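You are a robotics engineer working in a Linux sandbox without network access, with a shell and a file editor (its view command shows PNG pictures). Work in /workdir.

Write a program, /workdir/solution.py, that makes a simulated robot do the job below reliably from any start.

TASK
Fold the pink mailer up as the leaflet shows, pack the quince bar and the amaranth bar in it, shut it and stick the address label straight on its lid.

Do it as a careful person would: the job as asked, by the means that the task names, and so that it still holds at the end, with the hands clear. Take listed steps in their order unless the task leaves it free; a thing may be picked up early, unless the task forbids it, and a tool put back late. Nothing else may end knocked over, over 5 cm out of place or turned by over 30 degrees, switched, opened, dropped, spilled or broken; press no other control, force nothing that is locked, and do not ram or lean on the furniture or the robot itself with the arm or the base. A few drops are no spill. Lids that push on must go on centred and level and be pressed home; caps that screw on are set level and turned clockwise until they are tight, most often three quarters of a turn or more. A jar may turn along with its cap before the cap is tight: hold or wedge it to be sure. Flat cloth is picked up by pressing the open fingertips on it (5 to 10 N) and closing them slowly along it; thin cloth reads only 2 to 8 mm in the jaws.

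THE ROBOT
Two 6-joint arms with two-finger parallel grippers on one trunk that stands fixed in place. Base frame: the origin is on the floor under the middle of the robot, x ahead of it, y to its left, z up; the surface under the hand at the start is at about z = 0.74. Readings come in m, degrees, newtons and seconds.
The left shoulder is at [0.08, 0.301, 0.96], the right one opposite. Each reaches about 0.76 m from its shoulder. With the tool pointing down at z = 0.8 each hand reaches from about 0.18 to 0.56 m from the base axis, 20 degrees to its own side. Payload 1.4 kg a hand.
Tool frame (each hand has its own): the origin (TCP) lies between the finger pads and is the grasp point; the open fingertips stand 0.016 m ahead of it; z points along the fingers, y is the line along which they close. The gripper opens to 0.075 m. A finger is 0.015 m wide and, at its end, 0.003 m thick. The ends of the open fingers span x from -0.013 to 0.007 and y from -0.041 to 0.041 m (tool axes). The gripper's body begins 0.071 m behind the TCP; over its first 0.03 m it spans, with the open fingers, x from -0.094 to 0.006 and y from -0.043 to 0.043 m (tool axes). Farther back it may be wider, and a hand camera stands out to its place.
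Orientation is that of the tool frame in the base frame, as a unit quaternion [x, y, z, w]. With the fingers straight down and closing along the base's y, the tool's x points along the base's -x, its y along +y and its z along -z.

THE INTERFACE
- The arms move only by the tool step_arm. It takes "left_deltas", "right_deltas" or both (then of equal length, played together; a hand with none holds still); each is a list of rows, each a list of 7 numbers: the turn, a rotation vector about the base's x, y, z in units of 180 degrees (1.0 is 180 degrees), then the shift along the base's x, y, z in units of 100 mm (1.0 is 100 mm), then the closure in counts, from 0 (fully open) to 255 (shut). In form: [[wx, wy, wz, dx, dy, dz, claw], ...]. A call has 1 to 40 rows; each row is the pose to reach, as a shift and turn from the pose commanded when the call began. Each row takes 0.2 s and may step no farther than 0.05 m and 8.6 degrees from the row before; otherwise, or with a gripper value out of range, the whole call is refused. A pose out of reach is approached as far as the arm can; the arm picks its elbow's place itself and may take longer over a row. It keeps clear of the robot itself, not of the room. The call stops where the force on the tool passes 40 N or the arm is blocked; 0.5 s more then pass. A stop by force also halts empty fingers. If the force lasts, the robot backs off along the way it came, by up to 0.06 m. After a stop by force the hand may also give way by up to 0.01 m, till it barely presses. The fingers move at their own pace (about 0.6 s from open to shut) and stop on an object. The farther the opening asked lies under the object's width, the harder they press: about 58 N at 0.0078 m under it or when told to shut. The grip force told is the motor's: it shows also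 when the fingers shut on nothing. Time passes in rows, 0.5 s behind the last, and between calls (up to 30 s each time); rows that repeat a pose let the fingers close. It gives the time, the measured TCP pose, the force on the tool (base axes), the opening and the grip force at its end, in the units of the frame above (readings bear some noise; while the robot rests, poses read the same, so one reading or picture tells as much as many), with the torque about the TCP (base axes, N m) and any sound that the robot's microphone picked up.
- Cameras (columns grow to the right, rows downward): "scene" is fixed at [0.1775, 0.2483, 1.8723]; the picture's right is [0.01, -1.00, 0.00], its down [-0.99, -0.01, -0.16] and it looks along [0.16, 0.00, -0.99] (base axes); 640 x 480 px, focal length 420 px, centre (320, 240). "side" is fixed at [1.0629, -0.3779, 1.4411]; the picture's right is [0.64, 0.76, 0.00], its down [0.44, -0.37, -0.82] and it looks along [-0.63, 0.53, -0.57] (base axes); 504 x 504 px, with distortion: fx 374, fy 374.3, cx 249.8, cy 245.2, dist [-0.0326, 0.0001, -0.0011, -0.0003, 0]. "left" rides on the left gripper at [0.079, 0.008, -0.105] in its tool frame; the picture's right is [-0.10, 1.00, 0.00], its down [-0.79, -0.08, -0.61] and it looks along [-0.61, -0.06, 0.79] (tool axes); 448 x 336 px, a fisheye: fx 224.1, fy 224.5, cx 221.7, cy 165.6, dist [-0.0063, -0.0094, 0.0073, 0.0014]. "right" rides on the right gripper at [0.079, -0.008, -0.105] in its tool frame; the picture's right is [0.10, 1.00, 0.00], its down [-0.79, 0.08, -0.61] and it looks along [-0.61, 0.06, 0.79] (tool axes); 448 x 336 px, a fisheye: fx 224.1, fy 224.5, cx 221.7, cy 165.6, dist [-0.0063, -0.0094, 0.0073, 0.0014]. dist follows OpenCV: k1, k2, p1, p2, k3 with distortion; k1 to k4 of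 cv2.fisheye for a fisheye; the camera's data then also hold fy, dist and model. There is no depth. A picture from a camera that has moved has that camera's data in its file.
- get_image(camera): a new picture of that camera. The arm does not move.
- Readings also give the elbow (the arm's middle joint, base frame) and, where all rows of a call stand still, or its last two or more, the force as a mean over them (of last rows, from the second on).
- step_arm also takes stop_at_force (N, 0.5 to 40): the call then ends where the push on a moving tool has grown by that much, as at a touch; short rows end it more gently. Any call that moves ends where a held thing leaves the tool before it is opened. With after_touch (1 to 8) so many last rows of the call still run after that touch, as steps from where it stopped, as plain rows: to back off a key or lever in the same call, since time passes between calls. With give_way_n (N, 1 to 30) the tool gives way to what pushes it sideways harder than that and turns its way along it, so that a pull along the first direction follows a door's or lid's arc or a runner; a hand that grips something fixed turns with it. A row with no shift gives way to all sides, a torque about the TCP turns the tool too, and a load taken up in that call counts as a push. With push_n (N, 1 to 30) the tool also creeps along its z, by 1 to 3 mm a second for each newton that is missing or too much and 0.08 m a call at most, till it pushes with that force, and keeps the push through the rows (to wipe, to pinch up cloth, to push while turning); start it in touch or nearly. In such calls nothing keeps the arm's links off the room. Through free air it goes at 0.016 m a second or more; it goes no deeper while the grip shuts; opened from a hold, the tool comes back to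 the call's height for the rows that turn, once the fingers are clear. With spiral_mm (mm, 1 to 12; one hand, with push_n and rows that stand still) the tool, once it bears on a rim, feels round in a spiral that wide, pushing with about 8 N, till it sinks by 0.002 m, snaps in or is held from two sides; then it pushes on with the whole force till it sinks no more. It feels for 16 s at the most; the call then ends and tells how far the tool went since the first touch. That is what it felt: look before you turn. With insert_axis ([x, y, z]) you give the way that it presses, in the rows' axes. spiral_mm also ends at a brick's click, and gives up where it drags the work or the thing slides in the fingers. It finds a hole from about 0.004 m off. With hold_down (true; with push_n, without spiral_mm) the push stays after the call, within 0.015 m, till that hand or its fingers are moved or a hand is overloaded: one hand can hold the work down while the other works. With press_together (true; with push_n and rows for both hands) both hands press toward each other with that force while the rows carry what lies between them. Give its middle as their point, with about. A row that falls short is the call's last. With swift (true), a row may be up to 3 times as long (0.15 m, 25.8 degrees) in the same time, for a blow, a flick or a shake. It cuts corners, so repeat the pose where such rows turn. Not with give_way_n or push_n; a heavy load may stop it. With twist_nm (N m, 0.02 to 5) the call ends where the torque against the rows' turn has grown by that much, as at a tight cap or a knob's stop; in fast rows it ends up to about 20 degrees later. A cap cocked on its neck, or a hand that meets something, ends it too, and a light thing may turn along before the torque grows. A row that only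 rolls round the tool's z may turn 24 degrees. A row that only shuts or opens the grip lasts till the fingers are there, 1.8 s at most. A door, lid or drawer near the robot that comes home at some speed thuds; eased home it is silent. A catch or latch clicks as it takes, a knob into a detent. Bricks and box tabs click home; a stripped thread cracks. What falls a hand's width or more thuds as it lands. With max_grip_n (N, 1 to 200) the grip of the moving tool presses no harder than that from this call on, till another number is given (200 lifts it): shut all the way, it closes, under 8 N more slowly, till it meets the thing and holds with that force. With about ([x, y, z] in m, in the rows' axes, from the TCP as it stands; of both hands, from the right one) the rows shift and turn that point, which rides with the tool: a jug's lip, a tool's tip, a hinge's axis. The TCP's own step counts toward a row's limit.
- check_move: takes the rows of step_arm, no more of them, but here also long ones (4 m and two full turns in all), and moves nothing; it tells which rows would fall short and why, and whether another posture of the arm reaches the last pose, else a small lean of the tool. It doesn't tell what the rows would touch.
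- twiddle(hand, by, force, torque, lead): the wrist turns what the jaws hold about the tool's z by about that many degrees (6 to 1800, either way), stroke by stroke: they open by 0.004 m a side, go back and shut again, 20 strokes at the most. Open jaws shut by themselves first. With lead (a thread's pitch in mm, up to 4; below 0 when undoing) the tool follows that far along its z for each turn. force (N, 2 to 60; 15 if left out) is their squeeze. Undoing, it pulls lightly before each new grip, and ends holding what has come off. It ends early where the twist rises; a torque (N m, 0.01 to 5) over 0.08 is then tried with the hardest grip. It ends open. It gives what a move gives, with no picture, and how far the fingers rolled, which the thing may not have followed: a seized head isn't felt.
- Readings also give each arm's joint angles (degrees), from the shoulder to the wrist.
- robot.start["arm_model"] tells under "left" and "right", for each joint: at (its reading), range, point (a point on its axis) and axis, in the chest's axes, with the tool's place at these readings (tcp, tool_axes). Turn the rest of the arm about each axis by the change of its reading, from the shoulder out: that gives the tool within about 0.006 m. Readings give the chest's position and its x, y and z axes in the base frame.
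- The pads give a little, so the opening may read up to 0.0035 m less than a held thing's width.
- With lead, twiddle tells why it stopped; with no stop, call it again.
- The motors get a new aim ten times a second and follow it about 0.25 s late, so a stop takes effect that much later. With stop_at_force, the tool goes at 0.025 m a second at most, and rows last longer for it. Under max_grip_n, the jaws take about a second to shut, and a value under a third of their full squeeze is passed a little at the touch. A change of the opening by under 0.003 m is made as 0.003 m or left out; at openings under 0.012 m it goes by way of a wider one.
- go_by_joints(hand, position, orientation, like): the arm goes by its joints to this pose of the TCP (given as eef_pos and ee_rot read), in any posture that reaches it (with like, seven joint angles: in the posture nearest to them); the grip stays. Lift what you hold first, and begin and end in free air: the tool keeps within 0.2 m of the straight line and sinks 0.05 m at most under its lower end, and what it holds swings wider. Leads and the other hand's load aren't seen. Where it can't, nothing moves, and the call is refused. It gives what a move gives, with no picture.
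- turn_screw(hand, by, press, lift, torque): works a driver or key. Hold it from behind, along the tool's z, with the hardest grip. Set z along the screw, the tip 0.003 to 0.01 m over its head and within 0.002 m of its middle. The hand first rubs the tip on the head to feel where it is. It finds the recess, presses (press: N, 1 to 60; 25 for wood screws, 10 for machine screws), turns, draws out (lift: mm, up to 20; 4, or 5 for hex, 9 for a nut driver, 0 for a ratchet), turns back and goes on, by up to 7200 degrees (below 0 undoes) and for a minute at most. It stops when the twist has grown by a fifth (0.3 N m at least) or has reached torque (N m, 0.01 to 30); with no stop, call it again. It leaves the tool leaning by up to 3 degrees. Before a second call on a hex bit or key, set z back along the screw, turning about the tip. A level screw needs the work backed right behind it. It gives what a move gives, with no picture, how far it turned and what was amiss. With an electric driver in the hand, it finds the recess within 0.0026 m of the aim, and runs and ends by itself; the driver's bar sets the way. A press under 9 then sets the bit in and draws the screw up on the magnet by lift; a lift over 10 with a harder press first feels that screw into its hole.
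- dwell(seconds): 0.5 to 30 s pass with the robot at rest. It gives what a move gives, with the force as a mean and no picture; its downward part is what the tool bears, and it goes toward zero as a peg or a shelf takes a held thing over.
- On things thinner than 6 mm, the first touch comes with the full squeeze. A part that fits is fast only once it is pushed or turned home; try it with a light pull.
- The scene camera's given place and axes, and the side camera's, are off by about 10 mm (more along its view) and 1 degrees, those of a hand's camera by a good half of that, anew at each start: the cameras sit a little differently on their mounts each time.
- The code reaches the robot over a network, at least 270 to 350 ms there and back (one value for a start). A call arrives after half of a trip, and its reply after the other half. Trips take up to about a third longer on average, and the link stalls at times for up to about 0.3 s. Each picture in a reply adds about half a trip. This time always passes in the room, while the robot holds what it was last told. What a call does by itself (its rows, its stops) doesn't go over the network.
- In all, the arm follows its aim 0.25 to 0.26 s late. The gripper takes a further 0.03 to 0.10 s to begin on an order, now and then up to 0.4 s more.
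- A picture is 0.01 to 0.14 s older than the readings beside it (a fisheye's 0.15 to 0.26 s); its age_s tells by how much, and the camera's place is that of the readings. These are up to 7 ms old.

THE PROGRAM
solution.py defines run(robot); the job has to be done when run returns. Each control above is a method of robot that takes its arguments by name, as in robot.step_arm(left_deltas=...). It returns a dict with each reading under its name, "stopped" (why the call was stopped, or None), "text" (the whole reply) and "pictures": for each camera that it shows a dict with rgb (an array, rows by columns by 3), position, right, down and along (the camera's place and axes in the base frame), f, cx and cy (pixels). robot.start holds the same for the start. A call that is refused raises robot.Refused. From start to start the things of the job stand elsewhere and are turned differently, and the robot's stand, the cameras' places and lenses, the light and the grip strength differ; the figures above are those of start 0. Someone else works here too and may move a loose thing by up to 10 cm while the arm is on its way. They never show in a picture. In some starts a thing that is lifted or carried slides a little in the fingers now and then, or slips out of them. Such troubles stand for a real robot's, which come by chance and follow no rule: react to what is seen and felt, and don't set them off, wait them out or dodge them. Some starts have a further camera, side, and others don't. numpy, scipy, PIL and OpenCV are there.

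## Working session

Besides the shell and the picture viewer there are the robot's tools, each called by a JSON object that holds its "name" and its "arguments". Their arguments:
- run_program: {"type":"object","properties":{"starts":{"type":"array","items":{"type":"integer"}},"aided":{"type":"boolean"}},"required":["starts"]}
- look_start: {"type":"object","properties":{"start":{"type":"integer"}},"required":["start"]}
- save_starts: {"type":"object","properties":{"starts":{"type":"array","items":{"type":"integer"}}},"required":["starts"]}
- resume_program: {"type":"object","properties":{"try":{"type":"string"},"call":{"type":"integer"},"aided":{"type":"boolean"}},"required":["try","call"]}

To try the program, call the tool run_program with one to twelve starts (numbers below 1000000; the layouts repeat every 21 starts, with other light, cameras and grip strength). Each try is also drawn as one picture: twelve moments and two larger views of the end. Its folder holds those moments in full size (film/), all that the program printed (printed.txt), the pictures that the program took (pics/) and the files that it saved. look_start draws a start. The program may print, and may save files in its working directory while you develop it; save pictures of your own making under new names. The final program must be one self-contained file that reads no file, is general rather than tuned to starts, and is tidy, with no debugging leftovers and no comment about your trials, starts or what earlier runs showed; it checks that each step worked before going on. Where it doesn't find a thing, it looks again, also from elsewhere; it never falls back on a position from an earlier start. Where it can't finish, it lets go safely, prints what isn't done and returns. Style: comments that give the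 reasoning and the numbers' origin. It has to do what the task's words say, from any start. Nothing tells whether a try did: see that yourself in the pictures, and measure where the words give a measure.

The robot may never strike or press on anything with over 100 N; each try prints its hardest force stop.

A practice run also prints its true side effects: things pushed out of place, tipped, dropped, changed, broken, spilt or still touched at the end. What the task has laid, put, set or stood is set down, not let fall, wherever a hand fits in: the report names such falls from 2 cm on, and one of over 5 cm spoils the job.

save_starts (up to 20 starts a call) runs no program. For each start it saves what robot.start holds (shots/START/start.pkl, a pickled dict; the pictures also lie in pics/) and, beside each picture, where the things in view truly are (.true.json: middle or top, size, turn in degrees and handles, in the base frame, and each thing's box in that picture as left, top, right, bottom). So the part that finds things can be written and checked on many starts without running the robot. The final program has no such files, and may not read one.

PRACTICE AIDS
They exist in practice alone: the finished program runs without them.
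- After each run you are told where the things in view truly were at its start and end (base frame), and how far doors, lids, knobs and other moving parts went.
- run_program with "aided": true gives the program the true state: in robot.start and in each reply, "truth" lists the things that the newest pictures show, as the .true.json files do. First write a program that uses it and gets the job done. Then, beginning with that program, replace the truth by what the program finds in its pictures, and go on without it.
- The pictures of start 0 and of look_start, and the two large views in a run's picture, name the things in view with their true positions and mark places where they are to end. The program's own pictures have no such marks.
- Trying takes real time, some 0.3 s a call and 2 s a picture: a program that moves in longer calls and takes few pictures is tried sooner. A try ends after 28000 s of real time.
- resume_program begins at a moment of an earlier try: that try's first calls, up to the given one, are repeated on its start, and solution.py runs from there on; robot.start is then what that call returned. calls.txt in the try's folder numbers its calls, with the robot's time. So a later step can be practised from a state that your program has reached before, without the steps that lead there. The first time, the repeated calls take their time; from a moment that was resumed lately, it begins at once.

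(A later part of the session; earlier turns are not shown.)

```bash
cd /workdir; cat src/e_job.py
```

```text
# ----------------------------------------------------------------------------------------- the job

# The mailer's stations (x, y, yaw). At each, the hands reach the flaps in hand from both sides within
# their joints' ranges, and stay off the robot's chest and the label feeder on the right.
FOR_WALLS = (0.385, 0.08, 0)
FOR_SIDES = (0.385, 0.105, -90)
FOR_PACKING = (0.41, 0.08, -38)
FOR_LID = (0.4, 0.07, -81)
OUT_OF_THE_WAY = (0.43, -0.03, -60)

# The blank turns about the middle of its smallest enclosing circle (radius 245 mm). It is slid by two
# fingertips that press on it, at spots well inside its outline.
HUB = np.array([0, 0.045, 0])
SPOTS = np.vstack([block(span(-66, 66, 23), span(-92, 200, 23)), block((-140, -115, 115, 140), (-30, 0, 30))])

# Left of y = 0.385 the bars are clear of the turning blank and of the hands that fold it. Their places
# there begin at both ends of the reach, so that the first bar leaves room for the second.
ASIDE = 0.385
BAR_PLACES = [(x / 100, y) for x in (53, 40, 54, 38, 51, 42, 36, 34, 32, 49, 44, 46) for y in (0.47, 0.45, 0.43, 0.5)]
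LID_TOP = 71.5


class Bench(Arms):
    """Finds the things, and keeps track of the mailer."""

    def __init__(self, robot):
        super().__init__(robot)
        self.box = {}
        self.table = self.label = None

    def at(self, x, y, z=0):
        """A point of the mailer's frame (mm, z from the table) in the base frame."""
        origin, axes = box_pose(self.box)
        return origin + axes @ (x, y, z) / 1000

    def on_box(self, point):
        origin, axes = box_pose(self.box)
        return (point - origin) @ axes * 1000

    def along(self, x, y, z=0):
        return box_pose(self.box)[1] @ (x, y, z)

    def to(self, x, y, z, axes=None, gap=None, push=None):
        return Aim(self.at(x, y, z), axes, gap, push)

    def tilted(self, azimuth, tilt, camera, side=1):
        """lean() in the mailer's frame; side = -1 gives the mirror image."""
        if side < 0:
            azimuth, camera = 180 - azimuth, 180 - camera
        return lean(self.box['yaw'] + azimuth, tilt, self.box['yaw'] + camera)

    def inside_table(self, point):
        return cv2.pointPolygonTest(self.table, (point[0] * 1000, point[1] * 1000), True) / 1000

    def off_feeder(self, tip, axes):
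        """Whether a hand at this pose keeps 15 mm from the label and its feeder (144 x 120 mm in all)."""
        origin, turn = standing(*self.label[:3])
        x, y, z = ((np.vstack([BULK, ZERO]) @ axes.T + tip - origin) @ turn).T
        return not np.any((abs(x - 0.032) < 0.087) & (abs(y) < 0.075) & (z < FEEDER_TOP - TABLE + 0.015))

    def on_table(self, station):
        """The station, moved out if need be: the front wall, 52 mm off its middle, gets pressed down."""
        edge = 0.5 - self.inside_table((0.5, station[1]))
        return max(station[0], edge + 0.062), *station[1:]

    def place(self):
        return np.array([self.box[key] for key in PLACE])

    def off_station(self, station):
        x, y, yaw = self.place() - station
        return np.hypot(x, y) > 0.012 or abs(wrap(yaw)) > 5

    def search(self, what, find, least, hands):
        """Looks for a thing with the scene camera, and then with the hands from several places."""
        self.park()
        found = find(self.picture('scene'))
        for hand, turn in itertools.product(hands, (0, -35, 35)):
            if found.score > least:
                break
            # From 0.26 m up, the fisheye sees all that this hand can reach; the lid stands 0.23 m high.
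            axes = lean(turn, 15, turn + 180)
            self.go(hand, *self.swing(hand, Aim(shoulder(hand) + 0.33 * toward(turn) + 0.04 * Z, axes)), speed=0.2)
            found = find(self.picture(hand))
            self.park()
        if found.score <= least:
            raise Trouble(f'{what} is not to be found')
        return found

    def look(self, guesses=None, cameras=('scene',)):
        """Fits the mailer's place anew, and the folds in `guesses`, each from the best of its angles.

        Gives the pictures.
        """
        guesses = guesses or {}
        pictures = [self.picture(camera) for camera in cameras]
        for picture in pictures:
            picture.mind_table(self.table)

        def misfit(state):
            return np.mean([picture.misfit(state) for picture in pictures])

        def fit(state):
            states = ({**state, 'base': 0, **dict(zip(guesses, angles))}
                      for angles in itertools.product(*guesses.values()))
            state = min(states, key=misfit)
            # A fold that the outline hardly shows can run astray; the guess then stands.
            fitted, placed = (fit_mailer(pictures, state, free) for free in (PLACE + tuple(guesses), PLACE))
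            return fitted if misfit(fitted) < misfit(placed) + 0.005 else placed

        state = fit(fit(self.box))          # the second round picks its guesses at the right place
        if misfit(state) > 0.1:             # it has been pushed, or someone has moved it
            found = pictures[0].find_mailer(self.box, 0.15, 45)
            state = min(state, fit({**self.box, **dict(zip(PLACE, found))}), key=misfit)
        self.box = state
        return pictures

    def look_closely(self, hand, view, guesses):
        """Fits folds that the scene camera sees edge on, in a picture that this hand takes at the aim `view`."""
        place = self.place()
        self.go(hand, *self.swing(hand, view), STILL, speed=0.2)
        self.look(guesses, (hand,))
        self.box.update(zip(PLACE, place))
        self.park()

    def look_again(self):
        """With the hands at the mailer, makes sure that nobody has moved it while they came."""
        before = self.place()
        self.look()
        if self.off_station(before):
            raise Trouble('the mailer has been moved')
        self.box.update(zip(PLACE, before))

    def view_poses(self, hand, count, seed):
        """Varied poses, like those of the work, from which this hand's camera sees the blank's middle."""
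        random, poses = np.random.default_rng(seed), []
        for _ in range(4000):
            middle = self.at(*random.uniform((-50, -10), (50, 90)))
            out = heading(hand, middle)
            roll = np.linspace(-90, 90, count)[len(poses)]
            axes = lean(out + random.uniform(-100, 100), random.uniform(5, 48), out + 180 + roll)
            # The fingertips then lie in the picture's middle, and the blank's middle 20 degrees above.
            sight = axes @ (-0.31, 0, 0.95)
            tip = middle - sight * random.uniform(0.24, 0.3) + axes @ (-0.078, 0, 0.121)
            if sight[2] < -0.65 and tip[2] > FEEDER_TOP + 0.035 and tip[0] < 0.55 and self.reachable(hand, tip, axes):
                poses.append(Aim(tip, axes, OPEN))
                if len(poses) == count:
                    break
        return poses

    def calibrate(self, count):
        """Adds `count` views of the flat blank from each hand to the calibration."""
        self.park()
        before = self.picture('scene')
        views = [self.calibration.view('scene', before, self.box)]
        for hand in HANDS:
            for aim in self.view_poses(hand, count, len(self.calibration.views)):
                self.go(hand, *self.swing(hand, aim), STILL, speed=0.2)
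                views.append(self.calibration.view(hand, self.picture(hand), self.box))
            self.go(hand, self.shifted(hand, 0.03 * Z), speed=0.2)
            self.park()
        views = [view for view in views if view]
        if any(sum(view.camera == hand for view in views) < 3 for hand in HANDS):
            raise Trouble('the hands do not see the blank clearly')
        after = self.picture('scene')
        first, last = (picture.find_mailer(self.box, 0.15, 15) for picture in (before, after))
        if np.hypot(first.x - last.x, first.y - last.y) > 0.005 or abs(wrap(first.yaw - last.yaw)) > 1.5:
            raise Trouble('the blank was moved while the hands were viewing it')
        self.box = self.calibration.add(views, self.box)
        after.pose = self.calibration.camera_pose(after, self.calibration.errors['scene'])
        self.table = after.find_table()

    def back_off(self):
        """From wherever a step broke off: lets go, draws the fingers straight back and parks."""
        paths = {hand: [RELAX, Aim(gap=min(self.width(hand) + 12, OPEN)), STILL] for hand in HANDS}
        self.move(paths, max_grip_n=200)
        for hand in HANDS:
            way = [self.aim[hand]]
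            while way[-1].tip[2] < TABLE + 0.14:
                way.append(self.raised(hand, way[-1], 0.008 * Z - 0.008 * way[-1].axes[:, 2] * (len(way) < 6)))
            for _ in range(10):             # out to the side, clear of the lid, as far as the wrist can follow
                aim = self.raised(hand, way[-1], -0.01 * SIGN[hand] * Y)
                if SIGN[hand] * aim.tip[1] > -0.25 and self.reachable(hand, *aim[:2], 2):
                    way.append(aim)
            self.go(hand, *way)
        self.park()
        for hand in HANDS:
            self.settle(hand)


class Job(Bench):
    """The steps. Each begins with the hands parked and a fresh look, so that it can be tried again."""

    def __init__(self, robot):
        super().__init__(robot)
        self.packed = []
        self.held_label = None              # once the right hand has the label: the side its camera is on

    def attempt(self, name, step, tries=4):
        """Runs a step, backing off and starting it over after any trouble; tells whether it got done."""
        for _ in range(tries):
            try:
                step()
                return True
            except Trouble as trouble:
                print(f'Trouble while trying to {name}: {trouble}')
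            for _ in range(3):
                try:
                    self.back_off()
                    break
                except Trouble as trouble:
                    print(f'Trouble while backing off: {trouble}')
        return False

    # ------------------------------------------------------------------------------- getting ready

    def survey(self):
        self.find_blank()
        self.calibrate(5)
        self.find_label()

    def find_blank(self):
        found = self.search('the blank', lambda picture: picture.find_mailer(
            {'x': 0.45, 'y': 0, 'yaw': 0}, 0.35, 180), 0.5, HANDS)
        self.box = dict(zip(PLACE, found))

    def find_label(self):
        self.label = self.search(
            'the label', lambda picture: picture.find_label((0.45, -0.3, 0), 0.35, 180), 0.78, [RIGHT])

    def find_bar(self, name):
        return self.search(f'the {name}', lambda picture: picture.find_bar(name, (0.45, 0.25), 0.45), 0.5, [LEFT])

    def bar_grip(self, bar, for_packing):
        """Tool axes that take a bar across its width, as upright as the reach allows, or None.

        Only a lean of 12 degrees along the bar fits between the mailer's walls.
        """
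        tip = np.array([bar.x, bar.y, TABLE + 0.006])
        leans = [(0, 12)] if for_packing else itertools.product((0, 7, -7), (12, 22, 0, 32, -12, 42, -22))
        ends = sorted((bar.yaw, bar.yaw + 180), key=lambda end: abs(wrap(end - heading(LEFT, tip))))
        for (across, tilt), end in itertools.product(leans, ends):
            axes = rotation(toward(end) * across) @ lean(end, tilt, end + 180)
            if all(self.reachable(LEFT, tip + Z * up, axes, 6) for up in (0, 0.08)):
                return axes
        return None

    def rake_in(self, bar):
        """Draws a bar that lies beyond the grip's reach 8 cm nearer, with the shut fingers behind it."""
        out = heading(LEFT, np.array(bar[:2]))
        behind = np.array([bar.x, bar.y, TABLE + 0.01]) + 0.062 * toward(out)
        axes = next((axes for axes in (lean(out, tilt, out + 180) for tilt in range(20, 60, 5))
                     if self.reachable(LEFT, behind + 0.04 * Z, axes, 3)), None)
        if axes is None:
            raise Trouble('a bar lies out of reach')
        self.go(LEFT, *self.swing(LEFT, Aim(behind + 0.04 * Z, axes, 0)), speed=0.2)
        self.go(LEFT, Aim(behind), Aim(behind - 0.11 * toward(out)), Aim(behind - 0.09 * toward(out) + 0.08 * Z),
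                speed=0.06)

    def take_bar(self, name, bar, for_packing):
        """Grips a bar; gives the bar's yaw as the hand's camera saw it just before."""
        for _ in range(4):
            axes = self.bar_grip(bar, for_packing)
            if axes is None:
                raise Trouble(f'the {name} lies where the hand cannot take it')
            tip = np.array([bar.x, bar.y, TABLE + 0.006])
            self.go(LEFT, *self.swing(LEFT, Aim(tip + 0.08 * Z, axes, OPEN)), STILL, speed=0.2)
            seen = self.picture(LEFT).find_bar(name, bar, 0.14)
            if seen.score < 0.4:
                raise Trouble(f'the {name} is no longer where it was')
            turn = wrap(2 * (seen.yaw - bar.yaw)) / 2
            settled = np.hypot(seen.x - bar.x, seen.y - bar.y) < 0.015 and abs(turn) < 6
            bar = seen
            if settled:
                break
        tip = np.array([bar.x, bar.y, TABLE + max(0.006, lowest(axes, OPEN) + 0.003)])
        self.go(LEFT, Aim(tip + 0.03 * Z, rotation(Z * turn) @ axes), Aim(tip), speed=0.07)
        self.go(LEFT, SHUT, STILL, STILL, STILL, max_grip_n=18)
        if not 41 < self.width(LEFT) < 50:
            raise Trouble(f'the jaws have not closed on the {name}')
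        return bar

    def free_place(self, bar, held, others):
        """Where the hand that holds this bar at the aim `held` can lay it aside, and take it again."""
        for yaw, (x, y), end in itertools.product((0, 20, -20), BAR_PLACES, (0, 180)):
            there = Aim(np.array([x, y, held.tip[2]]), rotation(Z * (yaw + end - bar.yaw)) @ held.axes)
            roll = joints(LEFT, *there[:2])[5] - joints(LEFT, *held[:2])[5]
            if (self.inside_table((x, y)) > 0.028 and abs(roll) < 130 and self.reachable(LEFT, *there[:2], 6)
                    and all(np.hypot(x - other.x, y - other.y) > 0.108 for other in others)
                    and self.lies_aside(Found(x + 0.01, y - 0.015, yaw, 1), ASIDE)):
                return there
        raise Trouble('there is no free place for a bar')

    def lies_aside(self, bar, limit):
        nearest = bar.y - np.abs(cos_sin(bar.yaw)) @ (0.023, 0.043)
        return nearest > limit and self.bar_grip(bar, True) is not None

    def set_aside(self, name, limit=ASIDE):
        """Leaves a bar left of y = limit, and so that it can be taken for packing."""
        for _ in range(5):
            bar = self.find_bar(name)
            if self.lies_aside(bar, limit):
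                return bar
            if self.bar_grip(bar, False) is None:
                self.rake_in(bar)
                continue
            others = [self.find_bar(other) for other in BARS if other != name and other not in self.packed]
            bar = self.take_bar(name, bar, False)
            place, axes = self.free_place(bar, self.aim[LEFT], others)[:2]
            # 32 mm clears the other bar, and is no height to fall from.
            self.go(LEFT, self.shifted(LEFT, 0.032 * Z), speed=0.06)
            self.go(LEFT, *self.swing(LEFT, Aim(place + 0.032 * Z, axes)), Aim(place + 0.008 * Z), speed=0.12)
            self.go(LEFT, Aim(place), Aim(gap=66), STILL, Aim(place + 0.08 * Z), speed=0.06, max_grip_n=200)
        raise Trouble(f'the {name} does not stay where it is put')

    def clear_table(self):
        for name in sorted(BARS, key=lambda name: -self.find_bar(name).y):
            self.set_aside(name)

    @cache
    def poking(self, hand, x, y):
        """The most upright tool axes for fingertips on the table at this place, or None."""
        point = np.array([x, y, TABLE])
        # The camera may have to dodge the feeder or the chest.
        for roll in (0, 25, -25, 50, -50) if self.inside_table(point) > 0.022 else ():
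            axes = self.leaning(hand, point + 0.02 * Z, lean(0, 0, heading(hand, point) + 180 + roll), 10)
            if axes is not None and axes[2, 2] < -0.86 and self.off_feeder(point, axes):
                return axes
        return None

    def blank_way(self, station):
        """The blank's places on its way: it turns only near the station, clear of feeder, bars and robot."""
        first = np.array([*self.at(*HUB * 1000)[:2], self.box['yaw']])
        turn = wrap(station[2] - first[2])
        last = np.array([*compose(standing(*station), (HUB, np.eye(3)))[0][:2], first[2] + turn])
        corners = [first, last + (0.015, -0.01, -turn), last + (0.015, -0.01, 0), last]
        if abs(turn) < 15:
            del corners[1:3]
        hubs = [hub for a, b in zip(corners, corners[1:])
                for hub in np.linspace(a, b, int(max(abs(b - a) / (0.012, 0.012, 4))) + 2)[1:]]
        return [(*(hub[:2] - (rotation(Z * hub[2]) @ HUB)[:2]), hub[2]) for hub in [first, *hubs]]

    def plan_stroke(self, way):
        """Each hand's aims on the blank, from the pair of spots that gets farthest along the way."""
        tips = np.array([SPOTS @ axes.T + origin for origin, axes in (standing(*place) for place in way)])
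        cells = np.round(tips[..., :2] / 0.02) * 0.02
        axes = {hand: [[self.poking(hand, *cell) for cell in row] for row in cells] for hand in HANDS}
        left, right = (np.array([[0 if a is None else -a[2, 2] for a in row] for row in axes[hand]]) for hand in HANDS)
        upright = left[:, :, None] * right[:, None, :]
        # Side by side, the hands need 0.19 m. Of equal pairs, the wider and more upright one is best.
        width = tips[:, :, None, 1] - tips[:, None, :, 1]
        # One finger may slip on the card, so neither may go so far that it alone drags the blank off the table.
        room = self.inside_table(self.at(*HUB * 1000)) - 0.035
        safe = tips[0, :, 0] - tips[..., 0] < max(room, 0.02)
        possible = np.cumprod((upright > 0) & (width > 0.19) & safe[:, :, None] & safe[:, None, :], axis=0)
        pair = np.unravel_index((possible * (upright + 0.3 * np.minimum(width, 0.26))).sum(0).argmax(), width.shape[1:])
        count = possible[:, pair[0], pair[1]].sum()
        if count < 2:
            raise Trouble('the hands cannot reach the blank')
        return {hand: [Aim(tips[k, spot] + Z * (CARD / 1000 + lowest(axes[hand][k][spot])), axes[hand][k][spot], 0)
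                       for k in range(count)] for hand, spot in zip(HANDS, pair)}

    def bring_blank(self):
        """Slides and turns the flat blank to its first station, and calibrates there more finely."""
        station = self.on_table(FOR_WALLS)
        for _ in range(25):
            self.find_blank()
            self.look()
            if not self.off_station(station):
                return self.calibrate(8)
            aims = self.plan_stroke(self.blank_way(station)[:15])
            self.move({hand: self.swing(hand, self.raised(hand, first, 0.1 * Z)) + [Aim(first.tip + 0.01 * Z, first.axes)]
                       for hand, (first, *_) in aims.items()}, speed=0.2)
            self.look_again()
            self.move({hand: [aims[hand][0], Aim(push=-10 * Z), STILL] for hand in HANDS}, speed=0.015)
            strokes = {}
            for hand, stroke in aims.items():
                # The stroke keeps the height at which the card was felt. The card lags some 20 mm behind.
                felt, last = Z * (self.tip(hand) - stroke[0].tip), stroke[-1]
                onward = (last.tip - stroke[-5:][0].tip) * (1, 1, 0)
                onward *= 0.019 / max(np.linalg.norm(onward), 0.012)
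                strokes[hand] = [Aim(aim.tip + felt, aim.axes, push=-8 * Z) for aim in stroke] + [
                    Aim(last.tip + felt + onward), RELAX, Aim(last.tip + felt + onward + 0.006 * Z)]
            with suppress(Trouble):         # the next look shows how far a stroke has got
                self.move(strokes, speed=0.065)
            self.move({hand: [self.raised(hand, self.aim[hand], 0.1 * Z)] for hand in HANDS}, speed=0.15)
        raise Trouble('the blank does not come to its station')
```

```bash
cd /workdir; echo '{}' > cfg.json; cat sm.sh
```

```text
#!/bin/sh
# sm.sh run: troubles, stops and the end state of each start
for d in /workdir/runs/$1_start*; do
  echo "$(basename $d) $(grep -c . $d/calls.txt) calls; $(grep -h '^Not done\|^The ' $d/printed.txt | cut -c1-60 | tr '\n' ' ')"
  grep -h "TROUBLE\|STOP\|REFUSED\|REACH\|Traceback\|Error" $d/dev.log | sed "s/'//g" | cut -c1-${2:-170} | head -${3:-8}
done
```

{"name": "run_program", "arguments": {"starts": [37,32,41,38,21,22,25,26], "aided": true}}

```text
start 37: the program ran to its end; ended at 1365 s after 483 calls; force stops 0; side effects: none; picture: runs/108_start37/film.png
truly, at the start (base frame, m): pink mailer middle [0.469, -0.163, 0.741], turned 44.0 degrees; quince bar middle [0.597, 0.409, 0.75], turned 10.0 degrees; pink mailer inside top [0.466, -0.16, 0.743], turned 44.0 degrees; amaranth bar middle [0.432, 0.157, 0.749], turned -62.0 degrees; address label middle [0.531, -0.43, 0.815], turned -102.0 degrees; pink mailer left back ear middle [0.333, -0.176, 0.741], turned to 0.0 degrees (shut 90.0, open 0.0); pink mailer left outer wall middle [0.38, -0.247, 0.741], turned to -0.0 degrees (shut 90.0, open 0.0); pink mailer left lid wing middle [0.278, -0.111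, 0.741], turned to 0.0 degrees (shut 90.0, open 0.0); pink mailer left wall top middle [0.353, -0.273, 0.741], turned to -0.0 degrees (shut 90.0, open 0.0); pink mailer back wall middle [0.41, -0.101, 0.741], turned to -0.0 degrees (shut 90.0, open 0.0); pink mailer left inner wall middle [0.326, -0.298, 0.741], turned to -0.0 degrees (shut 90.0, open 0.0); pink mailer lid middle [0.352, -0.04, 0.741], turned to -0.0 degrees (shut 90.0, open 0.0); pink mailer left front ear middle [0.448, -0.298, 0.741], turned to -0.0 degrees (shut 90.0, open 0.0); pink mailer front wall middle [0.527, -0.225, 0.741], turned to 0.0 degrees (shut 90.0, open 0.0); pink mailer tuck flap middle [0.297, 0.018, 0.741], turned to -0.0 degrees (shut 90.0, open 0.0); pink mailer right back ear middle [0.489, -0.028, 0.741], turned to 0.0 degrees (shut 90.0, open 0.0)
truly, at the end (base frame, m): pink mailer middle [0.387, 0.068, 0.741], turned -80.0 degrees; quince bar middle [0.387, 0.061, 0.753], turned -80.0 degrees; pink mailer inside top [0.391, 0.069, 0.743], turned -80.0 degrees; amaranth bar middle [0.387, 0.064, 0.772], turned -80.0 degrees; address label middle [0.395, 0.05, 0.809], turned -80.0 degrees; label feeder middle [0.573, -0.439, 0.777], turned -102.0 degrees
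truly, parts that move: pink mailer left back ear turns from 90 (shut) to 0 (open) degrees: 0 at the start, -27.9 to 153 on the way, 89.5 at the end; pink mailer left outer wall turns from 90 (shut) to 0 (open) degrees: -0 at the start, -9.1 to 90.5 on the way, 89.6 at the end; pink mailer left lid wing turns from 90 (shut) to 0 (open) degrees: 0 at the start, 0 to 154.3 on the way, 91.4 at the end; pink mailer left wall top turns from 90 (shut) to 0 (open) degrees: -0 at the start, -3.7 to 98 on the way, 90.4 at the end; pink mailer back wall turns from 90 (shut) to 0 (open) degrees: -0 at the start, -0 to 146.9 on the way, 91.1 at the end; pink mailer left inner wall turns from 90 (shut) to 0 (open) degrees: -0 at the start, -1.3 to 112 on the way, 89 at the end; pink mailer lid turns from 90 (shut) to 0 (open) degrees: -0 at the start, -4.1 to 91.5 on the way, 91.5 at the end; pink mailer left front ear turns from 90 (shut) to 0 (open) degrees: -0 at the start, -25.7 to 163.9 on the way, 89.5 at the end
Trouble while trying to set the bars aside: the jaws have not closed on the quince bar
The mailer is folded, packed, shut and labelled.

start 32: the program ran to its end; ended at 93 s after 61 calls; force stops 0; side effects: none; picture: runs/108_start32/film.png
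truly, at the start (base frame, m): pink mailer middle [0.52, 0.067, 0.741], turned 158.0 degrees; quince bar middle [0.481, 0.251, 0.75], turned -13.0 degrees; pink mailer inside top [0.519, 0.063, 0.743], turned 158.0 degrees; amaranth bar middle [0.573, 0.327, 0.749], turned 91.0 degrees; address label middle [0.458, -0.371, 0.815], turned -104.0 degrees; pink mailer right lid wing middle [0.363, -0.052, 0.741], turned to 0.0 degrees (shut 90.0, open 0.0); pink mailer right back ear middle [0.389, 0.029, 0.741], turned to 0.0 degrees (shut 90.0, open 0.0); pink mailer tuck flap middle [0.428, -0.165, 0.741], turned to -0.0 degrees (shut 90.0, open 0.0); pink mailer lid middle [0.458, -0.09, 0.741], turned to -0.0 degrees (shut 90.0, open 0.0); pink mailer right inner wall middle [0.338, 0.14, 0.741], turned to -0.0 degrees (shut 90.0, open 0.0); pink mailer right wall top middle [0.372, 0.126, 0.741], turned to -0.0 degrees (shut 90.0, open 0.0); pink mailer right outer wall middle [0.407, 0.112, 0.741], turned to -0.0 degrees (shut 90.0, open 0.0); pink mailer back wall middle [0.489, -0.013, 0.741], turned to -0.0 degrees (shut 90.0, open 0.0); pink mailer left lid wing middle [0.552, -0.128, 0.741], turned to 0.0 degrees (shut 90.0, open 0.0); pink mailer right front ear middle [0.452, 0.185, 0.741], turned to -0.0 degrees (shut 90.0, open 0.0); pink mailer left back ear middle [0.589, -0.051, 0.741], turned to 0.0 degrees (shut 90.0, open 0.0)
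truly, at the end (base frame, m): pink mailer middle [0.52, 0.067, 0.741], turned 158.0 degrees; quince bar middle [0.481, 0.251, 0.75], turned -13.0 degrees; pink mailer inside top [0.519, 0.063, 0.743], turned 158.0 degrees; amaranth bar middle [0.573, 0.327, 0.749], turned 91.0 degrees; address label middle [0.458, -0.371, 0.815], turned -104.0 degrees; label feeder middle [0.5, -0.382, 0.777], turned -104.0 degrees
truly, parts that move: pink mailer right lid wing turns from 90 (shut) to 0 (open) degrees: 0 at the start, 0 to 0 on the way, 0 at the end; pink mailer right back ear turns from 90 (shut) to 0 (open) degrees: 0 at the start, 0 to 0 on the way, 0 at the end; pink mailer tuck flap turns from 90 (shut) to 0 (open) degrees: -0 at the start, -0 to -0 on the way, -0 at the end; pink mailer lid turns from 90 (shut) to 0 (open) degrees: -0 at the start, -0 to -0 on the way, -0 at the end; pink mailer right inner wall turns from 90 (shut) to 0 (open) degrees: -0 at the start, -0 to -0 on the way, -0 at the end; pink mailer right wall top turns from 90 (shut) to 0 (open) degrees: -0 at the start, -0 to -0 on the way, -0 at the end; pink mailer right outer wall turns from 90 (shut) to 0 (open) degrees: -0 at the start, -0 to -0 on the way, -0 at the end; pink mailer back wall turns from 90 (shut) to 0 (open) degrees: -0 at the start, -0 to -0 on the way, -0 at the end
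Trouble while trying to set the bars aside: a bar lies out of reach
Trouble while trying to set the bars aside: a bar lies out of reach
Trouble while trying to set the bars aside: a bar lies out of reach
Trouble while trying to set the bars aside: a bar lies out of reach
Not done: set the bars aside; bring the blank within reach; start the folds; raise the back wall; raise the front wall; fold the ears; fold the left side wall; fold the right side wall; pack the quince bar; pack the amaranth bar; fold the right wing; fold the left wing; shut the lid; stick the label on; check that the lid has stayed shut

start 41: the program ran to its end; ended at 1004 s after 328 calls; force stops 0; side effects: none; picture: runs/108_start41/film.png
truly, at the start (base frame, m): pink mailer middle [0.331, 0.006, 0.741], turned -102.0 degrees; quince bar middle [0.281, 0.288, 0.75], turned 5.0 degrees; pink mailer inside top [0.335, 0.006, 0.743], turned -102.0 degrees; amaranth bar middle [0.5, 0.307, 0.749], turned 135.0 degrees; address label middle [0.467, -0.393, 0.815], turned -121.0 degrees; pink mailer right outer wall middle [0.306, -0.113, 0.741], turned to -0.0 degrees (shut 90.0, open 0.0); pink mailer right wall top middle [0.299, -0.15, 0.741], turned to -0.0 degrees (shut 90.0, open 0.0); pink mailer right back ear middle [0.391, -0.116, 0.741], turned to 0.0 degrees (shut 90.0, open 0.0); pink mailer right front ear middle [0.227, -0.082, 0.741], turned to -0.0 degrees (shut 90.0, open 0.0); pink mailer right inner wall middle [0.291, -0.186, 0.741], turned to -0.0 degrees (shut 90.0, open 0.0); pink mailer back wall middle [0.415, -0.011, 0.741], turned to -0.0 degrees (shut 90.0, open 0.0); pink mailer front wall middle [0.248, 0.024, 0.741], turned to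 0.0 degrees (shut 90.0, open 0.0); pink mailer right lid wing middle [0.476, -0.128, 0.741], turned to 0.0 degrees (shut 90.0, open 0.0); pink mailer lid middle [0.497, -0.028, 0.741], turned to -0.0 degrees (shut 90.0, open 0.0); pink mailer left front ear middle [0.271, 0.129, 0.741], turned to -0.0 degrees (shut 90.0, open 0.0); pink mailer left wall top middle [0.364, 0.163, 0.741], turned to -0.0 degrees (shut 90.0, open 0.0)
truly, at the end (base frame, m): pink mailer middle [0.372, 0.073, 0.741], turned -3.0 degrees; quince bar middle [0.404, 0.46, 0.75], turned 0.0 degrees; pink mailer inside top [0.372, 0.077, 0.743], turned -3.0 degrees; amaranth bar middle [0.531, 0.441, 0.749], turned -179.0 degrees; address label middle [0.467, -0.393, 0.815], turned -121.0 degrees; label feeder middle [0.504, -0.415, 0.777], turned -121.0 degrees; pink mailer left lid wing middle [0.274, 0.164, 0.854], turned to 0.2 degrees (shut 90.0, open 0.0); pink mailer tuck flap middle [0.377, 0.183, 0.931], turned to -0.6 degrees (shut 90.0, open 0.0); pink mailer lid middle [0.376, 0.159, 0.854], turned to -0.3 degrees (shut 90.0, open 0.0); pink mailer left back ear middle [0.268, 0.144, 0.771], turned to -12.8 degrees (shut 90.0, open 0.0)
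truly, parts that move: pink mailer right outer wall turns from 90 (shut) to 0 (open) degrees: -0 at the start, -0.1 to 2.3 on the way, 0 at the end; pink mailer right wall top turns from 90 (shut) to 0 (open) degrees: -0 at the start, -0 to 0.6 on the way, 0.1 at the end; pink mailer right back ear turns from 90 (shut) to 0 (open) degrees: 0 at the start, -27.9 to 0.3 on the way, -12.8 at the end; pink mailer right front ear turns from 90 (shut) to 0 (open) degrees: -0 at the start, -27.9 to 0.1 on the way, -13.3 at the end; pink mailer right inner wall turns from 90 (shut) to 0 (open) degrees: -0 at the start, -0.1 to -0 on the way, -0.1 at the end; pink mailer back wall turns from 90 (shut) to 0 (open) degrees: -0 at the start, -0 to 146.7 on the way, 73.1 at the end; pink mailer front wall turns from 90 (shut) to 0 (open) degrees: 0 at the start, -0.4 to 146.6 on the way, 87.4 at the end; pink mailer right lid wing turns from 90 (shut) to 0 (open) degrees: 0 at the start, 0 to 0.3 on the way, 0.2 at the end
Trouble while trying to raise the front wall: the front wall does not stand
Trouble while trying to raise the front wall: the front wall does not stand
Trouble while trying to raise the front wall: the front wall does not stand
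Trouble while trying to raise the front wall: the front wall does not stand
Not done: raise the front wall; fold the ears; fold the left side wall; fold the right side wall; pack the quince bar; pack the amaranth bar; fold the right wing; fold the left wing; shut the lid; stick the label on; check that the lid has stayed shut

start 38: the program ran to its end; ended at 1341 s after 473 calls; force stops 0; side effects: none; picture: runs/108_start38/film.png
truly, at the start (base frame, m): pink mailer middle [0.504, -0.013, 0.741], turned 136.0 degrees; quince bar middle [0.671, 0.196, 0.75], turned 145.0 degrees; pink mailer inside top [0.501, -0.016, 0.743], turned 136.0 degrees; amaranth bar middle [0.598, 0.358, 0.749], turned 78.0 degrees; address label middle [0.46, -0.402, 0.815], turned -80.0 degrees; pink mailer right lid wing middle [0.313, -0.062, 0.741], turned to 0.0 degrees (shut 90.0, open 0.0); pink mailer lid middle [0.386, -0.134, 0.741], turned to -0.0 degrees (shut 90.0, open 0.0); pink mailer tuck flap middle [0.33, -0.191, 0.741], turned to -0.0 degrees (shut 90.0, open 0.0); pink mailer right back ear middle [0.369, 0.003, 0.741], turned to 0.0 degrees (shut 90.0, open 0.0); pink mailer back wall middle [0.444, -0.074, 0.741], turned to -0.0 degrees (shut 90.0, open 0.0); pink mailer right inner wall middle [0.364, 0.125, 0.741], turned to -0.0 degrees (shut 90.0, open 0.0); pink mailer right wall top middle [0.39, 0.099, 0.741], turned to -0.0 degrees (shut 90.0, open 0.0); pink mailer left lid wing middle [0.459, -0.205, 0.741], turned to 0.0 degrees (shut 90.0, open 0.0); pink mailer right outer wall middle [0.417, 0.073, 0.741], turned to -0.0 degrees (shut 90.0, open 0.0); pink mailer left back ear middle [0.522, -0.148, 0.741], turned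 to 0.0 degrees (shut 90.0, open 0.0); pink mailer right front ear middle [0.486, 0.123, 0.741], turned to -0.0 degrees (shut 90.0, open 0.0)
truly, at the end (base frame, m): pink mailer middle [0.411, 0.072, 0.741], turned -81.0 degrees; quince bar middle [0.407, 0.069, 0.753], turned 99.0 degrees; pink mailer inside top [0.415, 0.072, 0.743], turned -81.0 degrees; amaranth bar middle [0.408, 0.07, 0.772], turned 99.0 degrees; address label middle [0.417, 0.052, 0.809], turned -82.0 degrees; label feeder middle [0.502, -0.395, 0.777], turned -80.0 degrees
truly, parts that move: pink mailer right lid wing turns from 90 (shut) to 0 (open) degrees: 0 at the start, 0 to 152.7 on the way, 90.1 at the end; pink mailer lid turns from 90 (shut) to 0 (open) degrees: -0 at the start, -5 to 91.5 on the way, 91.5 at the end; pink mailer tuck flap turns from 90 (shut) to 0 (open) degrees: -0 at the start, -0.7 to 131 on the way, 88.1 at the end; pink mailer right back ear turns from 90 (shut) to 0 (open) degrees: 0 at the start, -27.9 to 157.2 on the way, 89.5 at the end; pink mailer back wall turns from 90 (shut) to 0 (open) degrees: -0 at the start, -0 to 147.1 on the way, 91.1 at the end; pink mailer right inner wall turns from 90 (shut) to 0 (open) degrees: -0 at the start, -0.1 to 110.5 on the way, 85.6 at the end; pink mailer right wall top turns from 90 (shut) to 0 (open) degrees: -0 at the start, -0 to 98.6 on the way, 93.8 at the end; pink mailer left lid wing turns from 90 (shut) to 0 (open) degrees: 0 at the start, 0 to 153.6 on the way, 90.7 at the end
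The mailer is folded, packed, shut and labelled.

start 21: the program ran to its end; ended at 1393 s after 491 calls; force stops 0; side effects: none; picture: runs/108_start21/film.png
truly, at the start (base frame, m): pink mailer middle [0.494, 0.119, 0.741], turned 63.0 degrees; quince bar middle [0.501, 0.56, 0.75], turned 117.0 degrees; pink mailer inside top [0.49, 0.121, 0.743], turned 63.0 degrees; amaranth bar middle [0.365, 0.464, 0.749], turned -1.0 degrees; address label middle [0.411, -0.248, 0.815], turned -89.0 degrees; pink mailer left lid wing middle [0.297, 0.105, 0.741], turned to 0.0 degrees (shut 90.0, open 0.0); pink mailer left back ear middle [0.37, 0.062, 0.741], turned to 0.0 degrees (shut 90.0, open 0.0); pink mailer left inner wall middle [0.404, -0.056, 0.741], turned to -0.0 degrees (shut 90.0, open 0.0); pink mailer tuck flap middle [0.271, 0.233, 0.741], turned to -0.0 degrees (shut 90.0, open 0.0); pink mailer left wall top middle [0.421, -0.023, 0.741], turned to -0.0 degrees (shut 90.0, open 0.0); pink mailer left outer wall middle [0.438, 0.01, 0.741], turned to -0.0 degrees (shut 90.0, open 0.0); pink mailer lid middle [0.343, 0.196, 0.741], turned to -0.0 degrees (shut 90.0, open 0.0); pink mailer right lid wing middle [0.39, 0.287, 0.741], turned to 0.0 degrees (shut 90.0, open 0.0); pink mailer back wall middle [0.417, 0.158, 0.741], turned to -0.0 degrees (shut 90.0, open 0.0); pink mailer right back ear middle [0.468, 0.253, 0.741], turned to 0.0 degrees (shut 90.0, open 0.0); pink mailer left front ear middle [0.519, -0.015, 0.741], turned to -0.0 degrees (shut 90.0, open 0.0)
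truly, at the end (base frame, m): pink mailer middle [0.408, 0.069, 0.741], turned -82.0 degrees; quince bar middle [0.408, 0.067, 0.753], turned -82.0 degrees; pink mailer inside top [0.412, 0.07, 0.743], turned -82.0 degrees; amaranth bar middle [0.409, 0.066, 0.772], turned -82.0 degrees; address label middle [0.415, 0.053, 0.809], turned -84.0 degrees; label feeder middle [0.454, -0.247, 0.777], turned -89.0 degrees
truly, parts that move: pink mailer left lid wing turns from 90 (shut) to 0 (open) degrees: 0 at the start, 0 to 153.3 on the way, 90.6 at the end; pink mailer left back ear turns from 90 (shut) to 0 (open) degrees: 0 at the start, -27.6 to 157.9 on the way, 89.5 at the end; pink mailer left inner wall turns from 90 (shut) to 0 (open) degrees: -0 at the start, -0.7 to 109.9 on the way, 88.5 at the end; pink mailer tuck flap turns from 90 (shut) to 0 (open) degrees: -0 at the start, -0.9 to 124.4 on the way, 88.1 at the end; pink mailer left wall top turns from 90 (shut) to 0 (open) degrees: -0 at the start, -1.7 to 96.2 on the way, 90.9 at the end; pink mailer left outer wall turns from 90 (shut) to 0 (open) degrees: -0 at the start, -0.1 to 90.5 on the way, 89.6 at the end; pink mailer lid turns from 90 (shut) to 0 (open) degrees: -0 at the start, -4.4 to 91.5 on the way, 91.5 at the end; pink mailer right lid wing turns from 90 (shut) to 0 (open) degrees: 0 at the start, 0 to 153.9 on the way, 91.1 at the end
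Trouble while trying to stick the label on: the label is not on the lid
The mailer is folded, packed, shut and labelled.

start 22: the program ran to its end; ended at 1475 s after 522 calls; force stops 0; side effects: none; picture: runs/108_start22/film.png
truly, at the start (base frame, m): pink mailer middle [0.464, -0.027, 0.741], turned -83.0 degrees; quince bar middle [0.437, 0.374, 0.75], turned -72.0 degrees; pink mailer inside top [0.468, -0.027, 0.743], turned -83.0 degrees; amaranth bar middle [0.633, 0.421, 0.749], turned -158.0 degrees; address label middle [0.471, -0.412, 0.815], turned -58.0 degrees; label feeder middle [0.508, -0.389, 0.777], turned -58.0 degrees; pink mailer right inner wall middle [0.488, -0.222, 0.741], turned to -0.0 degrees (shut 90.0, open 0.0); pink mailer right wall top middle [0.483, -0.186, 0.741], turned to -0.0 degrees (shut 90.0, open 0.0); pink mailer right front ear middle [0.393, -0.145, 0.741], turned to -0.0 degrees (shut 90.0, open 0.0); pink mailer right outer wall middle [0.479, -0.149, 0.741], turned to -0.0 degrees (shut 90.0, open 0.0); pink mailer left inner wall middle [0.44, 0.167, 0.741], turned to -0.0 degrees (shut 90.0, open 0.0)
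truly, at the end (base frame, m): pink mailer middle [0.441, 0.083, 0.741], turned -61.0 degrees; quince bar middle [0.441, 0.076, 0.753], turned -62.0 degrees; pink mailer inside top [0.444, 0.085, 0.743], turned -61.0 degrees; amaranth bar middle [0.441, 0.078, 0.772], turned 120.0 degrees; address label middle [0.452, 0.064, 0.809], turned -63.0 degrees; label feeder middle [0.508, -0.389, 0.777], turned -58.0 degrees
truly, parts that move: pink mailer right inner wall turns from 90 (shut) to 0 (open) degrees: -0 at the start, -0.1 to 111.6 on the way, 85.3 at the end; pink mailer right wall top turns from 90 (shut) to 0 (open) degrees: -0 at the start, -0 to 99 on the way, 94.1 at the end; pink mailer right front ear turns from 90 (shut) to 0 (open) degrees: -0 at the start, -27.9 to 151.5 on the way, 89.5 at the end; pink mailer right outer wall turns from 90 (shut) to 0 (open) degrees: -0 at the start, -0.1 to 90.4 on the way, 89.6 at the end; pink mailer left inner wall turns from 90 (shut) to 0 (open) degrees: -0 at the start, -0 to 108.1 on the way, 88.7 at the end; pink mailer left back ear turns from 90 (shut) to 0 (open) degrees: 0 at the start, -28.8 to 158.9 on the way, 89.5 at the end; pink mailer left outer wall turns from 90 (shut) to 0 (open) degrees: -0 at the start, -1.4 to 90.5 on the way, 89.6 at the end; pink mailer back wall turns from 90 (shut) to 0 (open) degrees: -0 at the start, -0.1 to 147.4 on the way, 91.1 at the end
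The mailer is folded, packed, shut and labelled.

start 25: the program ran to its end; ended at 1587 s after 538 calls; force stops 0; side effects: none; picture: runs/108_start25/film.png
truly, at the start (base frame, m): pink mailer middle [0.437, 0.025, 0.741], turned 142.0 degrees; quince bar middle [0.43, 0.295, 0.75], turned -56.0 degrees; pink mailer inside top [0.434, 0.022, 0.743], turned 142.0 degrees; amaranth bar middle [0.327, 0.413, 0.749], turned 65.0 degrees; address label middle [0.48, -0.339, 0.815], turned -63.0 degrees; pink mailer lid middle [0.333, -0.109, 0.741], turned to -0.0 degrees (shut 90.0, open 0.0); pink mailer back wall middle [0.385, -0.042, 0.741], turned to -0.0 degrees (shut 90.0, open 0.0); pink mailer right lid wing middle [0.253, -0.046, 0.741], turned to 0.0 degrees (shut 90.0, open 0.0); pink mailer right front ear middle [0.403, 0.158, 0.741], turned to -0.0 degrees (shut 90.0, open 0.0); pink mailer tuck flap middle [0.284, -0.172, 0.741], turned to -0.0 degrees (shut 90.0, open 0.0); pink mailer right back ear middle [0.3, 0.025, 0.741], turned to 0.0 degrees (shut 90.0, open 0.0); pink mailer right inner wall middle [0.281, 0.145, 0.741], turned to -0.0 degrees (shut 90.0, open 0.0); pink mailer right wall top middle [0.31, 0.123, 0.741], turned to -0.0 degrees (shut 90.0, open 0.0); pink mailer left lid wing middle [0.415, -0.171, 0.741], turned to 0.0 degrees (shut 90.0, open 0.0); pink mailer right outer wall middle [0.34, 0.1, 0.741], turned to -0.0 degrees (shut 90.0, open 0.0); pink mailer left back ear middle [0.471, -0.107, 0.741], turned to 0.0 degrees (shut 90.0, open 0.0)
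truly, at the end (base frame, m): pink mailer middle [0.432, 0.078, 0.741], turned -59.0 degrees; quince bar middle [0.43, 0.072, 0.753], turned -60.0 degrees; pink mailer inside top [0.436, 0.08, 0.743], turned -59.0 degrees; amaranth bar middle [0.429, 0.075, 0.772], turned -60.0 degrees; address label middle [0.444, 0.06, 0.81], turned -59.0 degrees; label feeder middle [0.518, -0.319, 0.777], turned -63.0 degrees
truly, parts that move: pink mailer lid turns from 90 (shut) to 0 (open) degrees: -0 at the start, -8.5 to 91.5 on the way, 91.4 at the end; pink mailer back wall turns from 90 (shut) to 0 (open) degrees: -0 at the start, -0 to 149.8 on the way, 91.1 at the end; pink mailer right lid wing turns from 90 (shut) to 0 (open) degrees: 0 at the start, -9.4 to 154.9 on the way, 91.1 at the end; pink mailer right front ear turns from 90 (shut) to 0 (open) degrees: -0 at the start, -28.1 to 152.6 on the way, 89.6 at the end; pink mailer tuck flap turns from 90 (shut) to 0 (open) degrees: -0 at the start, -0.4 to 127.8 on the way, 88.2 at the end; pink mailer right back ear turns from 90 (shut) to 0 (open) degrees: 0 at the start, -39.2 to 172 on the way, 90 at the end; pink mailer right inner wall turns from 90 (shut) to 0 (open) degrees: -0 at the start, -0 to 101.8 on the way, 85.6 at the end; pink mailer right wall top turns from 90 (shut) to 0 (open) degrees: -0 at the start, -0 to 98.4 on the way, 93.8 at the end
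Trouble while trying to pack the amaranth bar: the jaws have not closed on the amaranth bar
The mailer is folded, packed, shut and labelled.

start 26: the program ran to its end; ended at 1307 s after 455 calls; force stops 0; side effects: none; picture: runs/108_start26/film.png
truly, at the start (base frame, m): pink mailer middle [0.476, 0.067, 0.741], turned 89.0 degrees; quince bar middle [0.472, 0.348, 0.75], turned 98.0 degrees; pink mailer inside top [0.472, 0.067, 0.743], turned 89.0 degrees; amaranth bar middle [0.599, 0.293, 0.749], turned 46.0 degrees; address label middle [0.401, -0.391, 0.815], turned -105.0 degrees; pink mailer left lid wing middle [0.305, -0.032, 0.741], turned to 0.0 degrees (shut 90.0, open 0.0); pink mailer left back ear middle [0.39, -0.039, 0.741], turned to 0.0 degrees (shut 90.0, open 0.0); pink mailer left wall top middle [0.473, -0.093, 0.741], turned to -0.0 degrees (shut 90.0, open 0.0); pink mailer left inner wall middle [0.472, -0.13, 0.741], turned to -0.0 degrees (shut 90.0, open 0.0); pink mailer left outer wall middle [0.474, -0.056, 0.741], turned to -0.0 degrees (shut 90.0, open 0.0); pink mailer lid middle [0.307, 0.07, 0.741], turned to -0.0 degrees (shut 90.0, open 0.0); pink mailer back wall middle [0.39, 0.068, 0.741], turned to -0.0 degrees (shut 90.0, open 0.0); pink mailer tuck flap middle [0.227, 0.072, 0.741], turned to -0.0 degrees (shut 90.0, open 0.0); pink mailer left front ear middle [0.558, -0.043, 0.741], turned to -0.0 degrees (shut 90.0, open 0.0); pink mailer right lid wing middle [0.309, 0.172, 0.741], turned to 0.0 degrees (shut 90.0, open 0.0); pink mailer right back ear middle [0.394, 0.176, 0.741], turned to 0.0 degrees (shut 90.0, open 0.0)
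truly, at the end (base frame, m): pink mailer middle [0.401, 0.068, 0.741], turned -79.0 degrees; quince bar middle [0.399, 0.064, 0.753], turned 100.0 degrees; pink mailer inside top [0.405, 0.068, 0.743], turned -79.0 degrees; amaranth bar middle [0.397, 0.065, 0.772], turned -79.0 degrees; address label middle [0.4, 0.051, 0.809], turned -79.0 degrees; label feeder middle [0.442, -0.402, 0.777], turned -105.0 degrees
truly, parts that move: pink mailer left lid wing turns from 90 (shut) to 0 (open) degrees: 0 at the start, 0 to 151.5 on the way, 89.6 at the end; pink mailer left back ear turns from 90 (shut) to 0 (open) degrees: 0 at the start, -36.5 to 158.2 on the way, 89.5 at the end; pink mailer left wall top turns from 90 (shut) to 0 (open) degrees: -0 at the start, -0 to 98.6 on the way, 91.5 at the end; pink mailer left inner wall turns from 90 (shut) to 0 (open) degrees: -0 at the start, -0.1 to 111.9 on the way, 87.9 at the end; pink mailer left outer wall turns from 90 (shut) to 0 (open) degrees: -0 at the start, -0.7 to 90.5 on the way, 89.6 at the end; pink mailer lid turns from 90 (shut) to 0 (open) degrees: -0 at the start, -8.9 to 91.5 on the way, 91.5 at the end; pink mailer back wall turns from 90 (shut) to 0 (open) degrees: -0 at the start, -0 to 149.1 on the way, 91.1 at the end; pink mailer tuck flap turns from 90 (shut) to 0 (open) degrees: -0 at the start, -2.7 to 124 on the way, 88.1 at the end
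The mailer is folded, packed, shut and labelled.
```

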